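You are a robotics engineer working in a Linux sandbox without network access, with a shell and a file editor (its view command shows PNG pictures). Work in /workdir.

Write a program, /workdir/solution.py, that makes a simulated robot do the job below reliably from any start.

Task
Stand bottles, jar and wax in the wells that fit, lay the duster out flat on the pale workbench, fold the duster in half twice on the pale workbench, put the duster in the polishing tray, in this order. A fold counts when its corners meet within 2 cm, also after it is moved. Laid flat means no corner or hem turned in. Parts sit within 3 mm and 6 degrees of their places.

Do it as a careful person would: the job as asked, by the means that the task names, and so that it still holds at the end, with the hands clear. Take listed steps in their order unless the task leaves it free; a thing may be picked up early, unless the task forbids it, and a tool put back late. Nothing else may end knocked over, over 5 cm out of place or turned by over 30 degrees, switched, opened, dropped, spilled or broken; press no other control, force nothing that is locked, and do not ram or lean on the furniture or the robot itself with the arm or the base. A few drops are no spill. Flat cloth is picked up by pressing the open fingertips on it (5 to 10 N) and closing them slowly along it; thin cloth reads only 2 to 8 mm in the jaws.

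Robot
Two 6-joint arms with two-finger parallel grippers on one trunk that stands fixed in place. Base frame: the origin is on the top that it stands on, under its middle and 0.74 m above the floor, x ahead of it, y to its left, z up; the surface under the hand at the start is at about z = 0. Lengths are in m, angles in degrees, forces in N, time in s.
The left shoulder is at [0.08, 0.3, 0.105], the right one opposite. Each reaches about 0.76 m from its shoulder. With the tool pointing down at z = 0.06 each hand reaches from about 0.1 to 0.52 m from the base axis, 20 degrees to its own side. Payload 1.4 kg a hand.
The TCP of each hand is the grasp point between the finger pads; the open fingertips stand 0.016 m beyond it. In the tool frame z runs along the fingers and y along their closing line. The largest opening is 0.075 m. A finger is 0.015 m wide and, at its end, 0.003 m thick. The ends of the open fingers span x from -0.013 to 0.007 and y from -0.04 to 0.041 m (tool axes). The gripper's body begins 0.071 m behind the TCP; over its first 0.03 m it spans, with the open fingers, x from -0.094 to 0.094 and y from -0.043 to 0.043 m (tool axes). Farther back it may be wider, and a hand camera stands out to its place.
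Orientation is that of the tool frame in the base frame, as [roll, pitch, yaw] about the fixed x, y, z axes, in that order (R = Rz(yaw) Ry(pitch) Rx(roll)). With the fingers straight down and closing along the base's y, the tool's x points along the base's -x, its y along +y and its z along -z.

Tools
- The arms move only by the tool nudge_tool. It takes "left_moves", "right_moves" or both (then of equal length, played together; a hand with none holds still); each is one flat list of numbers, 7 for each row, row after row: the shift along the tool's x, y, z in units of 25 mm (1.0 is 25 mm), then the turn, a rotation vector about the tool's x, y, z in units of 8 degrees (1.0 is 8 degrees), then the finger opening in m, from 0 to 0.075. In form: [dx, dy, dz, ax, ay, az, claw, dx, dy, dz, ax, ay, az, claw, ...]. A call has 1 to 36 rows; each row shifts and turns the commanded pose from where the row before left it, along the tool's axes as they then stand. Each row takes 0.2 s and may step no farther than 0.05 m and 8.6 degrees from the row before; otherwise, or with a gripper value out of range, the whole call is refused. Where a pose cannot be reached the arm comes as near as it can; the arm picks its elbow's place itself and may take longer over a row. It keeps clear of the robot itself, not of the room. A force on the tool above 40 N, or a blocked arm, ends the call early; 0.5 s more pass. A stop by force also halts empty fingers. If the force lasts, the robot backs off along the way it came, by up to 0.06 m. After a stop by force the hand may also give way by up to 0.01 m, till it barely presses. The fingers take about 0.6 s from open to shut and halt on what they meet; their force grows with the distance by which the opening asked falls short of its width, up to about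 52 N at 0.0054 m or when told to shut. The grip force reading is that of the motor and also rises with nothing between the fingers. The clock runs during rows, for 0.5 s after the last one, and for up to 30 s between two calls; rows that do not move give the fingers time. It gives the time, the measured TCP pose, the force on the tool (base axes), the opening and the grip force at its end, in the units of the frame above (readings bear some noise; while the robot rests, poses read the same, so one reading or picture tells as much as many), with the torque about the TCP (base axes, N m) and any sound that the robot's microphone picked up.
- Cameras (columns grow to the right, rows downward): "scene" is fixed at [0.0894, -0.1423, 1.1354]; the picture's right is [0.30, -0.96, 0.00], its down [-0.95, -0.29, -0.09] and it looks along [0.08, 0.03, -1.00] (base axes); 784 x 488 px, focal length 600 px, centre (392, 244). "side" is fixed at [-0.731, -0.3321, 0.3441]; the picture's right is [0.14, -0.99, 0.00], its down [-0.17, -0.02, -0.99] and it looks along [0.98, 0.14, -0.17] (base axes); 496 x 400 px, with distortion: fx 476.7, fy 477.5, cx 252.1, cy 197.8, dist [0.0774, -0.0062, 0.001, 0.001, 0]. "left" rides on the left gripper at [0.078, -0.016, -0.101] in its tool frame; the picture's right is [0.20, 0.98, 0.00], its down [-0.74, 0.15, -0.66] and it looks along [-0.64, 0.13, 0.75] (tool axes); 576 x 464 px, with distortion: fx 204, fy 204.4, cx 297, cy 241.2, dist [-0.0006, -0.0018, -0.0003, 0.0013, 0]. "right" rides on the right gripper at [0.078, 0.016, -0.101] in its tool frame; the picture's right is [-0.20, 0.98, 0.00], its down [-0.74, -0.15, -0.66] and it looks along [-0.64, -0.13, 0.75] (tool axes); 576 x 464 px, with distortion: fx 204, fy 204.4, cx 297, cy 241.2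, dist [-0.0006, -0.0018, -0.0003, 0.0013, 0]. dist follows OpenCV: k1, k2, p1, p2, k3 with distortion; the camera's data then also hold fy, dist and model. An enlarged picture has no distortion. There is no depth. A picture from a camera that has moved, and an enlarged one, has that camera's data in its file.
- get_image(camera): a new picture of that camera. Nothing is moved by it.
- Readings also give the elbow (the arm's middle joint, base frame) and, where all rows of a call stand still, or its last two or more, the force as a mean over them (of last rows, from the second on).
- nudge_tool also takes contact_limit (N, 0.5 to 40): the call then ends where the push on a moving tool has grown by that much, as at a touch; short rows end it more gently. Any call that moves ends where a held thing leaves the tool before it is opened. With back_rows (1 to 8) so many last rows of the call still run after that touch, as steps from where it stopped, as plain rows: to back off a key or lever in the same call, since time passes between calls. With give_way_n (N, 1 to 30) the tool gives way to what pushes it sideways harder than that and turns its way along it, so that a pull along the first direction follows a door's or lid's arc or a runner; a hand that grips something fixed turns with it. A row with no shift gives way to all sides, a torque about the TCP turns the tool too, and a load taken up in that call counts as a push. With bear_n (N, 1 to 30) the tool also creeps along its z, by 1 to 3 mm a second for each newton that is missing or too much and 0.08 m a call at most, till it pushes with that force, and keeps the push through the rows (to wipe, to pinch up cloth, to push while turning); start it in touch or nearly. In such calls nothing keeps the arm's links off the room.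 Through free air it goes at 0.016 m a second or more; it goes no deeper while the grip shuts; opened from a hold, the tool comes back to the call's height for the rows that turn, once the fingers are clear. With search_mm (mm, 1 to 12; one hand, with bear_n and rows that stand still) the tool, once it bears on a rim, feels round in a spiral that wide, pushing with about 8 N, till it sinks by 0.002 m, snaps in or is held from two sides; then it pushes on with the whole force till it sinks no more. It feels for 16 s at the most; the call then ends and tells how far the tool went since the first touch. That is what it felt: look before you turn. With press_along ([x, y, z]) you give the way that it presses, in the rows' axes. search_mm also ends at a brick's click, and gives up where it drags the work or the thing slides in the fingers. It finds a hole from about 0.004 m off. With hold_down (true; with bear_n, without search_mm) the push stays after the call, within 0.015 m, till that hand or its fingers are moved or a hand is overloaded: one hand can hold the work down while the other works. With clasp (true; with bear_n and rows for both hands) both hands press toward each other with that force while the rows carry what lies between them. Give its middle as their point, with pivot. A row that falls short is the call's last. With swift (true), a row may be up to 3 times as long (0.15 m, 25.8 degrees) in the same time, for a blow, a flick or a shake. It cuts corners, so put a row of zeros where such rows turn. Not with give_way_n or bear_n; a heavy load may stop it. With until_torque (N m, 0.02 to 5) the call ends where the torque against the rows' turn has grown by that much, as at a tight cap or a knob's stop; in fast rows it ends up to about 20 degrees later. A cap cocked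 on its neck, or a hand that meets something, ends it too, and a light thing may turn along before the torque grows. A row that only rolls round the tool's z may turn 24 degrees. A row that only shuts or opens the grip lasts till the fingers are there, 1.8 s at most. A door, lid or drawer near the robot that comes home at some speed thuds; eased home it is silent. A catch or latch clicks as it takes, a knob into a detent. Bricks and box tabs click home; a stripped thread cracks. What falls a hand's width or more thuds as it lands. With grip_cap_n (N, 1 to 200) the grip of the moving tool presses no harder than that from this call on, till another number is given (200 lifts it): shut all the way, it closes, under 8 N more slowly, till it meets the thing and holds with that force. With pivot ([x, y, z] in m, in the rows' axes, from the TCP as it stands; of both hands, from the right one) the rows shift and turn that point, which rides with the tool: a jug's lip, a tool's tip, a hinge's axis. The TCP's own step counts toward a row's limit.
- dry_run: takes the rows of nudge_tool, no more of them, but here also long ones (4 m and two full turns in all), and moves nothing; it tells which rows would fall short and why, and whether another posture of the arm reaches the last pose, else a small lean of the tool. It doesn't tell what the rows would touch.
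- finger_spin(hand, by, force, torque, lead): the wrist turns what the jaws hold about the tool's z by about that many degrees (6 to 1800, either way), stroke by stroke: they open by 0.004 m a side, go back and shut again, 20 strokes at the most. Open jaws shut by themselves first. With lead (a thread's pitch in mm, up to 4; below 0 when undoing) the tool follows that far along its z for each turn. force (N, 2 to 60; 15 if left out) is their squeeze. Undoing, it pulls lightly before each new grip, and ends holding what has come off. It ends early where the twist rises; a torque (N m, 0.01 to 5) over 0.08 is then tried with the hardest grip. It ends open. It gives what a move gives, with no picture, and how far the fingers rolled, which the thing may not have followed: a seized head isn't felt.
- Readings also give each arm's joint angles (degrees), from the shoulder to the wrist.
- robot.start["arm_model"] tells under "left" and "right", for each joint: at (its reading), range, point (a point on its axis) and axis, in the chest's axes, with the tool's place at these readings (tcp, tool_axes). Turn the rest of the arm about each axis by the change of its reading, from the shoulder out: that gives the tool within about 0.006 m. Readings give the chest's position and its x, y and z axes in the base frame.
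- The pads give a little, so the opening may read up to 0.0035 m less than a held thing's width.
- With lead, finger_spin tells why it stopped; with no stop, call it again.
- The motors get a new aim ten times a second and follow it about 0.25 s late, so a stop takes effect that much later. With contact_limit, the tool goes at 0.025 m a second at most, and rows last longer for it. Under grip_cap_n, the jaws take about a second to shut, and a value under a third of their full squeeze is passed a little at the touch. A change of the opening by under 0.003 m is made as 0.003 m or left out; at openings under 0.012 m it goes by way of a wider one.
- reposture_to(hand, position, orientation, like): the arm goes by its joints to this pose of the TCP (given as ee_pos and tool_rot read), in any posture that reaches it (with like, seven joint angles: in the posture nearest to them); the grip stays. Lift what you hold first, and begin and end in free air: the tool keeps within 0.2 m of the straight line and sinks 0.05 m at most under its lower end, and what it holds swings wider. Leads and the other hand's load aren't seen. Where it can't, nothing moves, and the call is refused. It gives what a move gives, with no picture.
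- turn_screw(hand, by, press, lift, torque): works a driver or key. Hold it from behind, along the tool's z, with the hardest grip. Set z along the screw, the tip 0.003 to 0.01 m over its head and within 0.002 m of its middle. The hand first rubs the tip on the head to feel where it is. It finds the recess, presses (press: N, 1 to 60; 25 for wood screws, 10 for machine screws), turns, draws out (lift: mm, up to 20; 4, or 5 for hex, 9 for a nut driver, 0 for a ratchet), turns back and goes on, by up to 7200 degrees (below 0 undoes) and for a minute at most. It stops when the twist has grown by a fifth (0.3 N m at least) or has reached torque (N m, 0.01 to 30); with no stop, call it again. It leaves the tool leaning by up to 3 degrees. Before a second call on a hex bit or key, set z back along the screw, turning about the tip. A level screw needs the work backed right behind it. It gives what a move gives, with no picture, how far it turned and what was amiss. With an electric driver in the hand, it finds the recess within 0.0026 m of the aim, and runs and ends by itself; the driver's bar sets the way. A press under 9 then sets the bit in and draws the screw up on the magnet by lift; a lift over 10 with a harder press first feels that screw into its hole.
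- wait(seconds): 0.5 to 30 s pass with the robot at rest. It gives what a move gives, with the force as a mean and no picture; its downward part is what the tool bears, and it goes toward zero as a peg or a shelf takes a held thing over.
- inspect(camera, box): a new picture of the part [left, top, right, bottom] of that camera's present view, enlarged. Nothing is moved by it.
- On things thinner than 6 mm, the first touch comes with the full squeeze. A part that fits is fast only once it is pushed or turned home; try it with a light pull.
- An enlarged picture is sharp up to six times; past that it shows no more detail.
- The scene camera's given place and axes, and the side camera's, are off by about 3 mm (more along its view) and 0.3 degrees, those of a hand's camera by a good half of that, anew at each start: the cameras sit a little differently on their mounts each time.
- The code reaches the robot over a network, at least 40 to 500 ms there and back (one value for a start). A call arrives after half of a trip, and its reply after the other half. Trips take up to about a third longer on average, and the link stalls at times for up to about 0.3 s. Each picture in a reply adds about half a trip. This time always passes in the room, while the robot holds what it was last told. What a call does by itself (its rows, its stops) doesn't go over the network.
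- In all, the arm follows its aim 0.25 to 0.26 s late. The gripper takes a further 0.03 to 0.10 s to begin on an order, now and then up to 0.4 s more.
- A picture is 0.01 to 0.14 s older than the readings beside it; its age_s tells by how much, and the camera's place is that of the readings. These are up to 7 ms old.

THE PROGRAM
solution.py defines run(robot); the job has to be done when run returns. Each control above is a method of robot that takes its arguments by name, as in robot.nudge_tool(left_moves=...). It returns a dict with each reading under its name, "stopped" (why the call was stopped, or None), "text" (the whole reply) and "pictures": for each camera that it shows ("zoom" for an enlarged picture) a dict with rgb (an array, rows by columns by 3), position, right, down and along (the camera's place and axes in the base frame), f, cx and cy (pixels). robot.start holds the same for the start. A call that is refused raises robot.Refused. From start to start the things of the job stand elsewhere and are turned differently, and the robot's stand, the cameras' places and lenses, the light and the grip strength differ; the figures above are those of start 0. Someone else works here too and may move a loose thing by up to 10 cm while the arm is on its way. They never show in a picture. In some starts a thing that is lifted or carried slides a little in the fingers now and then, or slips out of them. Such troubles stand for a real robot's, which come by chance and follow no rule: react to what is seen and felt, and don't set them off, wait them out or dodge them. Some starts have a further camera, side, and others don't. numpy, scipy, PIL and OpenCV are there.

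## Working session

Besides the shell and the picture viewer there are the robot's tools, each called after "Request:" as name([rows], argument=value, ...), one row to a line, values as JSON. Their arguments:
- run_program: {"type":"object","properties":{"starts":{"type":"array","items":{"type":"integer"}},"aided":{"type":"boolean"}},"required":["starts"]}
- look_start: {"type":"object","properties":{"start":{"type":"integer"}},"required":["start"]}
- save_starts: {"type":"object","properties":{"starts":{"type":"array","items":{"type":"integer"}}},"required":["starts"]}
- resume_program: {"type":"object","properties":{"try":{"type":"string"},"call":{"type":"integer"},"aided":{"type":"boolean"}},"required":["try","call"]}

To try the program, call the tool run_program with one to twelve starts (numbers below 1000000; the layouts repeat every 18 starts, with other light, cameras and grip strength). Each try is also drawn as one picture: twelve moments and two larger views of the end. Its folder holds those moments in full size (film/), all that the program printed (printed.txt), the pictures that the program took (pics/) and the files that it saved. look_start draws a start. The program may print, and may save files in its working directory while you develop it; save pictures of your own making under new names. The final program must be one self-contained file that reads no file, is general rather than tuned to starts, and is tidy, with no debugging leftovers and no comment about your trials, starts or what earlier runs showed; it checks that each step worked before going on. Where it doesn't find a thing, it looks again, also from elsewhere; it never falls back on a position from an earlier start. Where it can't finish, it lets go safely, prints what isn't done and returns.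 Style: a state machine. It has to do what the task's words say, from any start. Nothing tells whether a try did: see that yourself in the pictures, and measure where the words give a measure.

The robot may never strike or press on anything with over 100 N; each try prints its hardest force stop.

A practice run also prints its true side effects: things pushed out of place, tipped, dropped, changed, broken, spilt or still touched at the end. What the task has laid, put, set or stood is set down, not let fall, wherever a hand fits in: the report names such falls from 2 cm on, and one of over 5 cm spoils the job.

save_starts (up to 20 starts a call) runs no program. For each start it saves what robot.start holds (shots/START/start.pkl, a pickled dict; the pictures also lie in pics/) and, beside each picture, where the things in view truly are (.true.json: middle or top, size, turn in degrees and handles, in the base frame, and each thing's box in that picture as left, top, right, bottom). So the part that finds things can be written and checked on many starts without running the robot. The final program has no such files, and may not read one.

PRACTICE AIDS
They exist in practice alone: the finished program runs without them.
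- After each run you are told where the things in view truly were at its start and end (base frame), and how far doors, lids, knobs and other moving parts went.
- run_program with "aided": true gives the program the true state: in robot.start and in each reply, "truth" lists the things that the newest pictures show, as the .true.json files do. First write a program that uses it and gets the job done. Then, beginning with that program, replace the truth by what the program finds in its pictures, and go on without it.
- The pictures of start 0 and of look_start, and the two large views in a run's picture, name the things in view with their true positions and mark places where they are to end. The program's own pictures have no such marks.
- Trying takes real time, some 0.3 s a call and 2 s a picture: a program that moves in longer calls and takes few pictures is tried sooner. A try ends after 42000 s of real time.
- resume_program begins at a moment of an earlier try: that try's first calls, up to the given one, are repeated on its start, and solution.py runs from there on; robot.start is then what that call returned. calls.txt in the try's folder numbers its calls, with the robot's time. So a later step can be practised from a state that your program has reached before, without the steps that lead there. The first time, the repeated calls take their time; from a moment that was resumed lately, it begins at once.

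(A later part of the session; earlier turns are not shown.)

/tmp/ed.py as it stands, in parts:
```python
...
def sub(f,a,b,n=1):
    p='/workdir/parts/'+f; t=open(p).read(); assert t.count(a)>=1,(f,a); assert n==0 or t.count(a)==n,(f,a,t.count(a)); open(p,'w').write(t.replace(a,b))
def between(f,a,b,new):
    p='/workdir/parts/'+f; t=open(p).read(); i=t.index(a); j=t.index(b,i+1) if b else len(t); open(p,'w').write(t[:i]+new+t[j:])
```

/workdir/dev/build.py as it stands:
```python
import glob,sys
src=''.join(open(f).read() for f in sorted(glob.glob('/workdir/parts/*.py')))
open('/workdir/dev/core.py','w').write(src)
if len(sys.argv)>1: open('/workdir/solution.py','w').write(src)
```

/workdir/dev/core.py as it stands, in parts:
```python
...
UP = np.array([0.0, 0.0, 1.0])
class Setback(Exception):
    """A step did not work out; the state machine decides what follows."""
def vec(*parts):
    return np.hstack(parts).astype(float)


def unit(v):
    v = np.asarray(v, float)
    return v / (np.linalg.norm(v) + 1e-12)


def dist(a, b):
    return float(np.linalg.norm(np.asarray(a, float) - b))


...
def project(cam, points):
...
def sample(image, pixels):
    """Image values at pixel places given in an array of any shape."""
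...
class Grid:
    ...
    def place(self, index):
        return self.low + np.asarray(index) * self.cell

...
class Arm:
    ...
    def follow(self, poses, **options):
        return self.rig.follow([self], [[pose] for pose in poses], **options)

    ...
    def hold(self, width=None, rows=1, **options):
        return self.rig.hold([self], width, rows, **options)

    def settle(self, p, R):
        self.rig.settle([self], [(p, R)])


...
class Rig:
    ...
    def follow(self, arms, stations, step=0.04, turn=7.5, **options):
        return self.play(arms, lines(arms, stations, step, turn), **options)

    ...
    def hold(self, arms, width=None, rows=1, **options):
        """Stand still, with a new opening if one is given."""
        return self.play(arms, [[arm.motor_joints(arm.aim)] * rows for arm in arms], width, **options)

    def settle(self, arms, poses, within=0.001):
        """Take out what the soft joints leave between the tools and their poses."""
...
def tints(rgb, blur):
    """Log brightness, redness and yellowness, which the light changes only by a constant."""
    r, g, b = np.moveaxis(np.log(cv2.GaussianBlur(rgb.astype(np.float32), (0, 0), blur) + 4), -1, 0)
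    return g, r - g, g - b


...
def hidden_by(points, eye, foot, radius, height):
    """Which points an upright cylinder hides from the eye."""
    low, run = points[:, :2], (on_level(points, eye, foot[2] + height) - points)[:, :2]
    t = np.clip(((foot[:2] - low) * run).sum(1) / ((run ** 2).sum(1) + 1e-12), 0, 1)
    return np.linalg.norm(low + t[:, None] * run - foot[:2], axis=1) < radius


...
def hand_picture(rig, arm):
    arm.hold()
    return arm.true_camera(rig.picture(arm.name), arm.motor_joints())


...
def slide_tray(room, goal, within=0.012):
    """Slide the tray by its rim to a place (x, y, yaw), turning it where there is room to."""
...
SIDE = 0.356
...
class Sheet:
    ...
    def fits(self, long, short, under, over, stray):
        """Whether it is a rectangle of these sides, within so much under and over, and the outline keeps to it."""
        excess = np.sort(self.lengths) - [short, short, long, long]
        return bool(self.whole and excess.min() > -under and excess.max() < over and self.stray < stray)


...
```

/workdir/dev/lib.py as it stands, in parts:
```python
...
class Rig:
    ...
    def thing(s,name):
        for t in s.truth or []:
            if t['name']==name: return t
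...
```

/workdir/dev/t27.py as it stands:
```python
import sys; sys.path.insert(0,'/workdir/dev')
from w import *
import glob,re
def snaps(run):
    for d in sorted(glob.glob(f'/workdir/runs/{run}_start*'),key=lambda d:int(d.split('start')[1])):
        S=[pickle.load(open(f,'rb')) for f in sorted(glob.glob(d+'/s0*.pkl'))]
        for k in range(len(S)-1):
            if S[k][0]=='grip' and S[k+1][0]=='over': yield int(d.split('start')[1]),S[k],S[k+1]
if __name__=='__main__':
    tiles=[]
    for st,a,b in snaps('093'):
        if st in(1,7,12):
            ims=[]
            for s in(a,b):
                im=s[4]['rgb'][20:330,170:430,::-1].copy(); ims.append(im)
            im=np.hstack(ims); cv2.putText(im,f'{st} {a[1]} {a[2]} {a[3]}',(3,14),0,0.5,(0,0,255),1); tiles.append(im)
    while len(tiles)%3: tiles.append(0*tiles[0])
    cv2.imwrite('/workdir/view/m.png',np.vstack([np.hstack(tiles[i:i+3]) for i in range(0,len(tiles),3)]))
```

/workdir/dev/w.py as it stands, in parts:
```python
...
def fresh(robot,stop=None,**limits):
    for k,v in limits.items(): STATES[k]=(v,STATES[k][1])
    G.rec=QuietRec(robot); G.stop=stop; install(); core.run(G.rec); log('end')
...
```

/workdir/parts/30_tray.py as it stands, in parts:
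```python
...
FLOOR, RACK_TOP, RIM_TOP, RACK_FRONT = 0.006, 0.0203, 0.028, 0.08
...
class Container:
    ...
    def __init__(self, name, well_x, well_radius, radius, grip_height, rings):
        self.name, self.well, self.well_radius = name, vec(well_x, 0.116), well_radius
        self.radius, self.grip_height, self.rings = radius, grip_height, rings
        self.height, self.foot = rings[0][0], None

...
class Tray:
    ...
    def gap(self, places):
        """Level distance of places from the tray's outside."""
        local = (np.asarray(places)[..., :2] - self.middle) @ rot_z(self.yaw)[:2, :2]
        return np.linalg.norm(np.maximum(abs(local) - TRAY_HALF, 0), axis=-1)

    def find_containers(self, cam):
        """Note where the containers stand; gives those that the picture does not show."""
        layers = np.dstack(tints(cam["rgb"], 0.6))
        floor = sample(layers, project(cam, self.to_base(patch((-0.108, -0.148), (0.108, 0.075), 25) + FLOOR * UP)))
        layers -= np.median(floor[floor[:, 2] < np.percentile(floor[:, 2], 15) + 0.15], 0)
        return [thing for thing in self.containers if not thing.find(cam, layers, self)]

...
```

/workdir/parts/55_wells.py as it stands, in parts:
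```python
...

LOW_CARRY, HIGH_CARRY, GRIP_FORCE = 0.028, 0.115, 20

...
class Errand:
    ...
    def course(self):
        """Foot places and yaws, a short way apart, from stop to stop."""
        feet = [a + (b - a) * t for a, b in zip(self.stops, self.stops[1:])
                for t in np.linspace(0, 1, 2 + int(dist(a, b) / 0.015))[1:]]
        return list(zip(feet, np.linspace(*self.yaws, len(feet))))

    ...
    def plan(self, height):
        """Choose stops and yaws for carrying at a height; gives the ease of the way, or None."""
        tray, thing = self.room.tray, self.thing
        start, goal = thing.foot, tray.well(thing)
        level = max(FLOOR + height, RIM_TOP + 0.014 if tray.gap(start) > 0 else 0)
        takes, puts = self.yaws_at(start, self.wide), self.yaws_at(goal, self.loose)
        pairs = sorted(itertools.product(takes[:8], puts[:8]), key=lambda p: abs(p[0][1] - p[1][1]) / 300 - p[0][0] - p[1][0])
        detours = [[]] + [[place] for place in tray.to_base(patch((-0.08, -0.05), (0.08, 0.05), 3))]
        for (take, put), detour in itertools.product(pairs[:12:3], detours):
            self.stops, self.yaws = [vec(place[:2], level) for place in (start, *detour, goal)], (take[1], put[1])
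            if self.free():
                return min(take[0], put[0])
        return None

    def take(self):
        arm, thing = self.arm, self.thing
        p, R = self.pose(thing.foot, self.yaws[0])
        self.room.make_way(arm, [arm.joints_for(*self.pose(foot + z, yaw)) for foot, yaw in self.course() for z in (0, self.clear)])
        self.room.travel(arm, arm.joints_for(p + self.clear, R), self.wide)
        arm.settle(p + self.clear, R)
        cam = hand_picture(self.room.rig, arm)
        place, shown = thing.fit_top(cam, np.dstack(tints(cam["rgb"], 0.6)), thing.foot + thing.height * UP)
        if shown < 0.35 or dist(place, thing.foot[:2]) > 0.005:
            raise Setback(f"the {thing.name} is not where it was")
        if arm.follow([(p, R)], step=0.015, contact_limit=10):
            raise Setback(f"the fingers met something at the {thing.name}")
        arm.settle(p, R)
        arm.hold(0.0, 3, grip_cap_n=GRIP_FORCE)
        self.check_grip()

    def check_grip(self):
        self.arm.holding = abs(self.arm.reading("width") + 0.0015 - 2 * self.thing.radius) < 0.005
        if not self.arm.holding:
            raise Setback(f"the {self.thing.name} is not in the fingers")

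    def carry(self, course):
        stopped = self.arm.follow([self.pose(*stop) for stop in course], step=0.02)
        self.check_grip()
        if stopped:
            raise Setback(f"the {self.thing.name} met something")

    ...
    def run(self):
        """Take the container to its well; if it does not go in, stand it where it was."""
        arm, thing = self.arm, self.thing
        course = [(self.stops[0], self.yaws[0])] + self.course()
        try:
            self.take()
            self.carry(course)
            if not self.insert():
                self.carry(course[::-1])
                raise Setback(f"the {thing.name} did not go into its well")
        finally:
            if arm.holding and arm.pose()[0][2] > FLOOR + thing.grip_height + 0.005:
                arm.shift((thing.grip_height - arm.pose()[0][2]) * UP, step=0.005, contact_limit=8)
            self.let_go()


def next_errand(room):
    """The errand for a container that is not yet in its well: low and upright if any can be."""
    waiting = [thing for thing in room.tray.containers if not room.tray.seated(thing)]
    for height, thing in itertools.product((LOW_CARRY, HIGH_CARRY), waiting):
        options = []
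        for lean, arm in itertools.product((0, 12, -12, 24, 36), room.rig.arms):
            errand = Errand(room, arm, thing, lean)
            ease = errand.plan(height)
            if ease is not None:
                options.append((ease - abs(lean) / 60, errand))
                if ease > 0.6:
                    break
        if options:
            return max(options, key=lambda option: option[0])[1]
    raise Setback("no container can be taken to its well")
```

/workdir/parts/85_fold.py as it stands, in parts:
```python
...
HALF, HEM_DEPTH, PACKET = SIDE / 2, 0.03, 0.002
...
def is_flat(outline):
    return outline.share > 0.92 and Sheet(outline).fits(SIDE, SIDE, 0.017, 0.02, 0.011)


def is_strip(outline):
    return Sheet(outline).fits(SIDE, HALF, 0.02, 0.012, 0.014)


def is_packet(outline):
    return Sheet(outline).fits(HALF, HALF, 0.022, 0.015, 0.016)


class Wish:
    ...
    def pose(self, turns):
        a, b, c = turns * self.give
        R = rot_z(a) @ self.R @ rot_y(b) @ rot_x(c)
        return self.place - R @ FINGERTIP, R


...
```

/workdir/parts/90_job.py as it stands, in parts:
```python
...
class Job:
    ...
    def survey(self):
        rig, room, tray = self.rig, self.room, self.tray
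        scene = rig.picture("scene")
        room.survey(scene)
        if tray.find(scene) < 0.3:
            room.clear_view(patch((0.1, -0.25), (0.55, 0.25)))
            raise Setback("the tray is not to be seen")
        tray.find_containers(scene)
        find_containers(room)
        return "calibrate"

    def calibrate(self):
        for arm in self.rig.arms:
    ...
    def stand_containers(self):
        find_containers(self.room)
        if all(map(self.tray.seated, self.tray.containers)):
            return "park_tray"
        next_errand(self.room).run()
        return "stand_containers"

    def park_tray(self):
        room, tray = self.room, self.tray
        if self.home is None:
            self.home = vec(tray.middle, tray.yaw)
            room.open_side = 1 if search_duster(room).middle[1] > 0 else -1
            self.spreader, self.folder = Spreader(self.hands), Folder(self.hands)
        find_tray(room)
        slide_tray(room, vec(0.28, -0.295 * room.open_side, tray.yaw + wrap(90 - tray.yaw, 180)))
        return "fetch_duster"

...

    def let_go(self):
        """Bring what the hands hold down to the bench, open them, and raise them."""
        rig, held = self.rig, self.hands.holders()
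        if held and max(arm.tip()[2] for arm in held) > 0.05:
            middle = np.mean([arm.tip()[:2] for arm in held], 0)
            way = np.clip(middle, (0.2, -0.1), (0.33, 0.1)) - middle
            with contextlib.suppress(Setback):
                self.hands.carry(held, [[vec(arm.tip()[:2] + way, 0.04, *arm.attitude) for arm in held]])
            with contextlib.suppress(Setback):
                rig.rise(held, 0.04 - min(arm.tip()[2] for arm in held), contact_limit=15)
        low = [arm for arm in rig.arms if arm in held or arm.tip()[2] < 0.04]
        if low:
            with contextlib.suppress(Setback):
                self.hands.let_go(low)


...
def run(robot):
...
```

View /workdir/view/m.png

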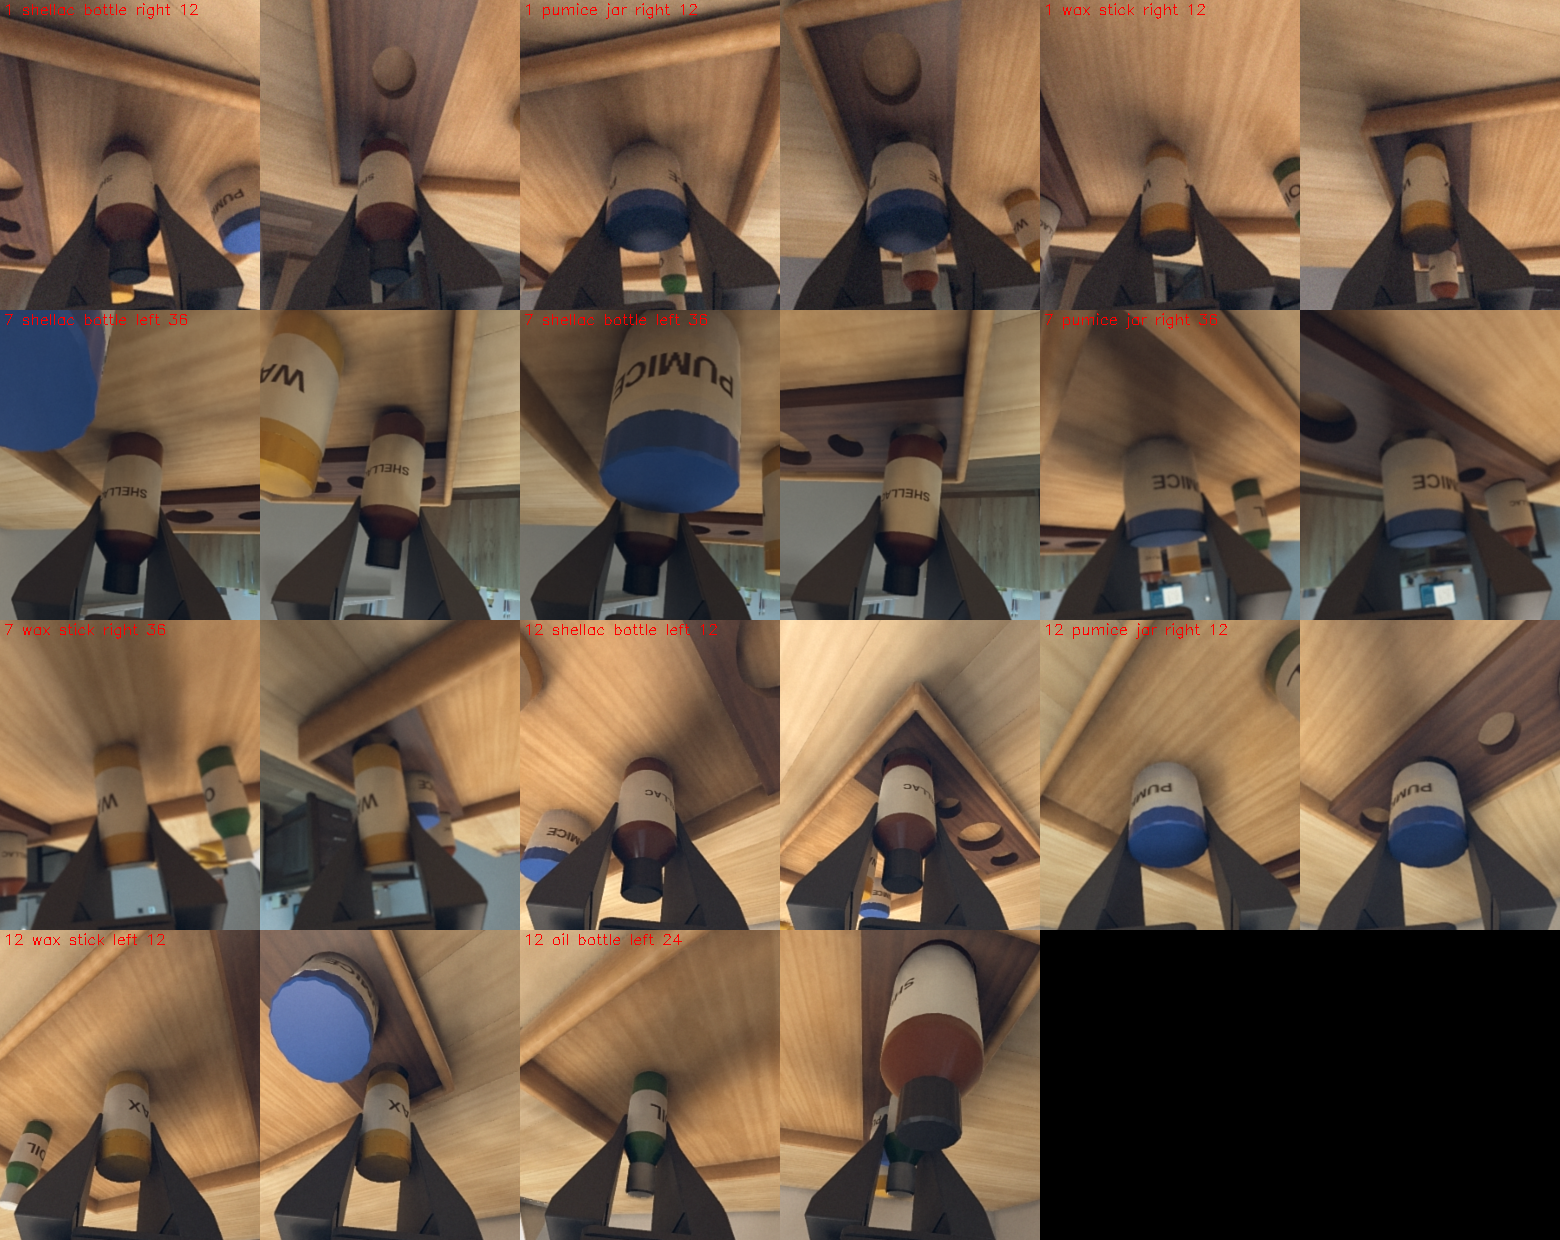

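```bash
cd /workdir; cat > dev/t28.py <<'E'
from t27 import *
def flank(s,name):
    cam,(p,R),tray=s[4],s[5],s[8]; thing=[t for t in tray.containers if t.name==name][0]
    heights=np.arange(-0.025,thing.height-0.008,0.001)
    points=p+(heights-thing.grip_height)[:,None]*UP+thing.radius*unit((cam['position']-p)*[1,1,0])
    px=project(cam,points)
    prof=np.mean([sample(np.dstack(tints(cam['rgb'],0.8)),px+[d,0]) for d in(-4,-2,0,2,4)],0)
    hid=np.any([hidden_by(points,cam['position'],t.foot,t.radius+0.004,t.height+0.004)&(points[:,2]<t.foot[2]+t.height+0.004) for t in tray.containers if t is not thing],0)
    return np.clip(np.gradient(prof,axis=0),-0.1,0.1)*~hid[:,None],hid
for st,a,b in snaps('093'):
    (A,ha),(B,hb)=flank(a,a[1]),flank(b,a[1])
    A=A[28:]; c=[]
    for s in range(26):
        Bs=B[28-s:len(B)-s]; c.append((A*Bs).sum()/np.sqrt((A**2).sum()*(Bs**2).sum()+1e-9))
    t=lambda s:[v for k,v in s[7].items() if k==a[1]][0]
    def rel(s):
        x=t(s); return np.array(x.get('centre',x.get('middle')))[2]-s[5][0][2]
    print(st,a[1][:6],a[3],'true %.0f'%(1000*(rel(a)-rel(b))),'est',np.argmax(c),'c %.2f c0 %.2f'%(max(c),c[0]),'hid %.1f %.1f'%(ha[28:].mean(),hb[28:].mean()))
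E
dev/py dev/t28.py
```

```text
0 shella 24 true 2 est 0 c 0.85 c0 0.85 hid 0.0 0.0
0 pumice 0 true 2 est 3 c 0.88 c0 0.43 hid 0.0 0.0
0 wax st 12 true 1 est 0 c 0.97 c0 0.97 hid 0.0 0.0
0 oil bo 12 true 2 est 0 c 0.53 c0 0.53 hid 0.0 0.9
1 shella 12 true -2 est 0 c 0.82 c0 0.82 hid 0.0 0.0
1 pumice 12 true -3 est 2 c 0.79 c0 0.79 hid 0.0 0.0
1 wax st 12 true 0 est 1 c 0.87 c0 0.74 hid 0.0 0.0
2 shella 24 true -0 est 0 c 0.91 c0 0.91 hid 0.0 0.0
2 pumice 12 true 1 est 0 c 0.64 c0 0.64 hid 0.0 0.0
2 wax st 12 true 1 est 0 c 0.83 c0 0.83 hid 0.0 0.0
2 oil bo 24 true 0 est 0 c 0.79 c0 0.79 hid 0.0 0.2
4 shella 24 true -2 est 0 c 0.93 c0 0.93 hid 0.0 0.0
4 pumice 24 true 16 est 4 c 0.87 c0 0.16 hid 0.0 0.0
5 shella 12 true -0 est 0 c 0.96 c0 0.96 hid 0.0 0.0
5 pumice 12 true -4 est 0 c 0.95 c0 0.95 hid 0.0 0.0
5 wax st 12 true -1 est 1 c 0.78 c0 0.68 hid 0.0 0.0
5 oil bo 24 true -4 est 0 c 0.65 c0 0.65 hid 0.0 0.3
6 shella 12 true -1 est 0 c 0.95 c0 0.95 hid 0.0 0.0
6 pumice 12 true -2 est 0 c 0.77 c0 0.77 hid 0.0 0.0
6 wax st 12 true 0 est 0 c 0.96 c0 0.96 hid 0.0 0.0
6 oil bo 12 true -1 est 0 c 0.48 c0 0.48 hid 0.0 0.9
7 shella 36 true 13 est 14 c 0.79 c0 -0.11 hid 0.0 0.0
7 shella 36 true -0 est 0 c 0.65 c0 0.65 hid 0.7 0.0
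7 pumice 36 true 1 est 0 c 0.93 c0 0.93 hid 0.0 0.0
7 wax st 36 true 1 est 0 c 0.93 c0 0.93 hid 0.0 0.0
8 shella 12 true 1 est 0 c 0.87 c0 0.87 hid 0.0 0.0
8 pumice 12 true 1 est 0 c 0.94 c0 0.94 hid 0.0 0.0
8 wax st 24 true 1 est 0 c 0.94 c0 0.94 hid 0.0 0.0
8 oil bo 24 true 0 est 0 c 0.92 c0 0.92 hid 0.0 0.0
10 shella 12 true 2 est 0 c 0.94 c0 0.94 hid 0.0 0.0
10 pumice 12 true 2 est 0 c 0.98 c0 0.98 hid 0.0 0.0
10 wax st 24 true 1 est 0 c 0.92 c0 0.92 hid 0.0 0.0
10 oil bo 24 true 1 est 1 c 0.02 c0 0.02 hid 0.0 1.0
12 shella 12 true 5 est 5 c 0.91 c0 0.00 hid 0.0 0.0
12 pumice 12 true 3 est 0 c 0.99 c0 0.99 hid 0.0 0.0
12 wax st 12 true -1 est 0 c 0.94 c0 0.94 hid 0.0 0.0
12 oil bo 24 true -2 est 0 c 0.00 c0 0.00 hid 0.0 1.0
13 shella 24 true -0 est 0 c 0.94 c0 0.94 hid 0.0 0.0
13 pumice 12 true 1 est 0 c 0.96 c0 0.96 hid 0.0 0.0
13 wax st 24 true 0 est 0 c 0.98 c0 0.98 hid 0.0 0.0
13 oil bo 24 true 1 est 0 c 0.07 c0 0.07 hid 0.0 0.9
17 shella 24 true -0 est 0 c 0.95 c0 0.95 hid 0.0 0.0
17 pumice 24 true -1 est 0 c 0.96 c0 0.96 hid 0.0 0.0
17 wax st 24 true -2 est 0 c 0.93 c0 0.93 hid 0.0 0.0
17 oil bo 12 true -2 est 0 c 0.53 c0 0.53 hid 0.0 0.9
```

```bash
cd /workdir; cp -r parts parts_old10; cat > /tmp/e.py <<'E'
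import sys; sys.path.insert(0,'/workdir/dev')
from ed import *
f='55_wells.py'
sub(f,"LOW_CARRY, HIGH_CARRY, GRIP_FORCE = 0.028, 0.115, 20","LOW_CARRY, HIGH_CARRY, GRIP_FORCE = 0.04, 0.115, 45")
sub(f,"""        level = max(FLOOR + height, RIM_TOP + 0.014 if tray.gap(start) > 0 else 0)
""","")
sub(f,"[vec(place[:2], level) for","[vec(place[:2], FLOOR + height) for")
sub(f,"""        if shown < 0.35 or dist(place, thing.foot[:2]) > 0.005:
            raise""","""        if (shown < 0.35 or dist(place, thing.foot[:2]) > 0.006) and dist(thing.foot, thing.doubted) > 0.003:
            thing.doubted = thing.foot
            raise""")
between(f,"    def carry(self, course):","    def let_go(self):",'''    def flank(self):
        """How the colour changes up the held container's side, by the millimetre, where no neighbour hides it."""
        thing, cam, grip = self.thing, hand_picture(self.room.rig, self.arm), self.arm.pose()[0]
        heights = np.arange(-0.025, thing.height - 0.008, 0.001) - thing.grip_height
        points = grip + heights[:, None] * UP + thing.radius * unit((cam["position"] - grip) * [1, 1, 0])
        pixels = project(cam, points)[:, None] + np.outer(np.arange(-4, 5, 2), [1, 0])
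        colours = sample(np.dstack(tints(cam["rgb"], 0.8)), pixels).mean(1)
        hidden = [hidden_by(points, cam["position"], t.foot, t.radius + 0.004, t.height + 0.004) & (points[:, 2] < t.height + 0.01)
                  for t in self.room.tray.containers if t is not thing]
        return np.clip(np.gradient(colours, axis=0), -0.1, 0.1) * ~np.any(hidden, 0)[:, None]

    def slid(self, taken):
        """Whether the container has slid down in the fingers since its flank looked as taken."""
        now = self.flank()
        likeness = [unit(taken[28:]).ravel() @ unit(now[28 - k:len(now) - k]).ravel() for k in range(26)]
        return np.argmax(likeness) > 3 and max(likeness) > 0.4

    def carry(self, course):
        """Lift the container to the first place of a course and take it along."""
        for part in (course[:1], course[1:]):
            stopped = self.arm.follow([self.pose(*stop) for stop in part], step=0.02)
            self.check_grip()
            if stopped:
                raise Setback(f"the {self.thing.name} met something")
            self.arm.settle(*self.pose(*part[-1]))

    def insert(self):
        """Lower the container into its well, feeling for it if it bears on the rim; tells whether it went in."""
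        arm, well = self.arm, self.room.tray.well(self.thing)
        p, R = self.pose(well, self.yaws[1])
        down = (R.T @ -UP).tolist()
        if not arm.follow([(p + 0.021 * UP, R)], step=0.01, contact_limit=12):
            arm.settle(p + 0.021 * UP, R)
            arm.follow([(p + 0.003 * UP, R)], step=0.005, contact_limit=8)
        for options in ({}, {"search_mm": 5}, {"search_mm": 8}):
            arm.hold(rows=5, bear_n=5, press_along=down, **options)
            if arm.pose()[0][2] < p[2] + 0.008:
                return dist(arm.pose()[0][:2], p[:2]) < 0.011
        return False

''')
sub(f,"""            self.take()
            self.carry(course)
            if not self.insert():
                self.carry(course[::-1])
                raise Setback(f"the {thing.name} did not go into its well")
""","""            self.take()
            taken = self.flank()
            self.carry(course)
            slid = self.slid(taken)
            if slid or not self.insert():
                self.carry(course[::-1])
                raise Setback(f"the {thing.name} " + ("slid in the fingers" if slid else "did not go into its well"))
""")
sub(f,"""        \"\"\"Take the container to its well; if it does not go in, stand it where it was.\"\"\"""","""        \"\"\"Take the container to its well; if it slides in the fingers or does not go in, stand it where it was.\"\"\"""")
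sub(f,"""low and upright if any can be.\"\"\"""","""low and upright if any can be, None if there is none.\"\"\"""")
sub(f,"""    raise Setback("no container can be taken to its well")
""","""    return None
""")
sub('30_tray.py',"self.height, self.foot = rings[0][0], None","self.height, self.foot, self.doubted = rings[0][0], None, np.ones(3)")
f='90_job.py'
sub(f,"""        find_containers(room)
        return "calibrate"
""","""        find_containers(room)
        self.home = vec(tray.middle, tray.yaw)
        return "calibrate"
""")
sub(f,"""        next_errand(self.room).run()
""","""        errand = next_errand(self.room)
        if errand:
            errand.run()
        else:
            slide_tray(self.room, vec(0.28, 0, self.tray.yaw + 20 * (dist(self.tray.middle, (0.28, 0)) < 0.02)))
""")
sub(f,"""        if self.home is None:
            self.home = vec(tray.middle, tray.yaw)
""","""        if not room.open_side:
""")
sub('85_fold.py',"fits(SIDE, SIDE, 0.017, 0.02, 0.011)","fits(SIDE, SIDE, 0.012, 0.012, 0.009)")
sub('85_fold.py',"fits(SIDE, HALF, 0.02, 0.012, 0.014)","fits(SIDE, HALF, 0.012, 0.009, 0.01)")
sub('85_fold.py',"fits(HALF, HALF, 0.022, 0.015, 0.016)","fits(HALF, HALF, 0.016, 0.012, 0.012)")
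E
python3 /tmp/e.py; python3 dev/build.py; cat dev/dry.py | head -40; cat dev/smoke.py | head -30; cat dev/lg.py
```

```text
"""run solution.py against the fake robot from a checkpoint"""
from rp import *
import f2,runpy
def start(robot,run,n):
    job,name,f=resume(run,n); G.side={'side':job.rig.scene}; G.rec.start['pictures']={'scene':job.rig.scene}; install(); return job
f2.start=start
if os.path.exists('/tmp/off/log.txt'): os.remove('/tmp/off/log.txt')
t=time.time(); runpy.run_path('/workdir/solution.py')['run'](None); print('%.0f s cpu, %d rows'%(time.time()-t,G.rec.r.rows))
from w import *
from t12 import setup
from scipy.spatial.transform import Rotation as Ro
class Fake:
    Refused=RuntimeError
    def __init__(s,st):
        s.start=st; s.rep=dict(st); s.pic=st['pictures']['scene']; s.thick=0.0019; s.rows=0
        s.pose={n:(np.array(st[n+'_ee_pos']),Ro.from_euler('xyz',st[n+'_tool_rot'],degrees=True).as_matrix()) for n in('left','right')}
    def nudge_tool(s,**k):
        s.rep=dict(s.rep,stopped=None,text='',truth=None)
        for n in('left','right'):
            p,R=s.pose[n]
            for r in np.reshape(k.get(n+'_moves',[]),(-1,7)):
                lim=3 if k.get('swift') else 1; s.rows+=1
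                assert np.linalg.norm(r[:3])*.025<=.05*lim and np.linalg.norm(r[3:6])*8<=8.6*lim and 0<=r[6]<=.075,r
                p=p+R@r[:3]*.025; R=R@rot(r[3:6]*8); s.rep[n+'_width']=max(r[6],s.thick)
            s.pose[n]=p,R; s.rep[n+'_ee_pos']=p; s.rep[n+'_tool_rot']=Ro.from_matrix(R).as_euler('xyz',degrees=True)
        return s.rep
    def wait(s,**k): return s.rep
    def get_image(s,camera,**k): return {'pictures':{camera:s.start['pictures'][camera] if camera!='scene' else s.pic},'truth':s.pic.get('truth')}
    def inspect(s,**k): return {'pictures':{'zoom':s.pic},'truth':s.pic.get('truth')}
def make(s,parked=True):
    os.makedirs('/tmp/off',exist_ok=True); os.chdir('/tmp/off')
    rig,tray,room,T=setup(s); fake=Fake(rig.robot.start); G.rec=QuietRec(fake,save=False); job=Job(G.rec); job.tray.put(vec(tray.middle,tray.yaw))
    job.tray.find_containers(rig.scene); job.room.survey(rig.scene); job.room.open_side=room.open_side
    for a in job.rig.arms: a.calibrated=True
    P=job.room.grid.places(); job.room.bare|=(abs(P[...,1])<0.55)&(P[...,0]<job.room.front); job.room.survey(rig.scene)
    if parked:
        for t in job.tray.containers: t.foot=job.tray.well(t)
        job.tray.put(vec(0.28,-0.295*room.open_side,tray.yaw+wrap(90-tray.yaw,180))); job.spreader=Spreader(job.hands)
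import sys,re
def short(l):
    for a,b in [(r'; the commanded pose.*',''),(r'stopped in row (\d+) \((\w)\w+ hand\): ',r'r\1\2 '),('the force on the tool changed by as much as was asked','touch'),('the held thing left the tool','left-tool'),('it sank and bears again, or is held from two sides','sank'),(r'the \w+ tool went since the first touch','went'),(r' \(the readings are from after the stop\)',''),(r' wall \d+ cpu \d+',''),('spread_duster','spread'),('stand_containers','stand'),('XX Setback','XX'),("'",''),(r'  +',' ')]: l=re.sub(a,b,l)
    return l.rstrip()
run=sys.argv[1]; lo,hi=map(int,sys.argv[3].split('-')) if len(sys.argv)>3 else (0,9999); pat=sys.argv[4] if len(sys.argv)>4 else ''
for s in sys.argv[2].split(','):
    print('---',s); last=None
    for l in open(f'/workdir/runs/{run}_start{s}/log.txt'):
        m=re.match(r'\d+',l)
        if m and lo<=int(m[0])<=hi and re.search(pat,l):
            t=short(l)[:230]; k=t.split(' ',1)[-1]
            if k!=last: print(t)
            last=k
```

```bash
cd /workdir; cat > solution.py <<'E'
import sys; sys.path.insert(0,'/workdir/dev')
import w
def run(robot):
    w.fresh(robot,spread_duster=20,fold_once=3,park_tray=3)
E
```

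```text
(no output)
```

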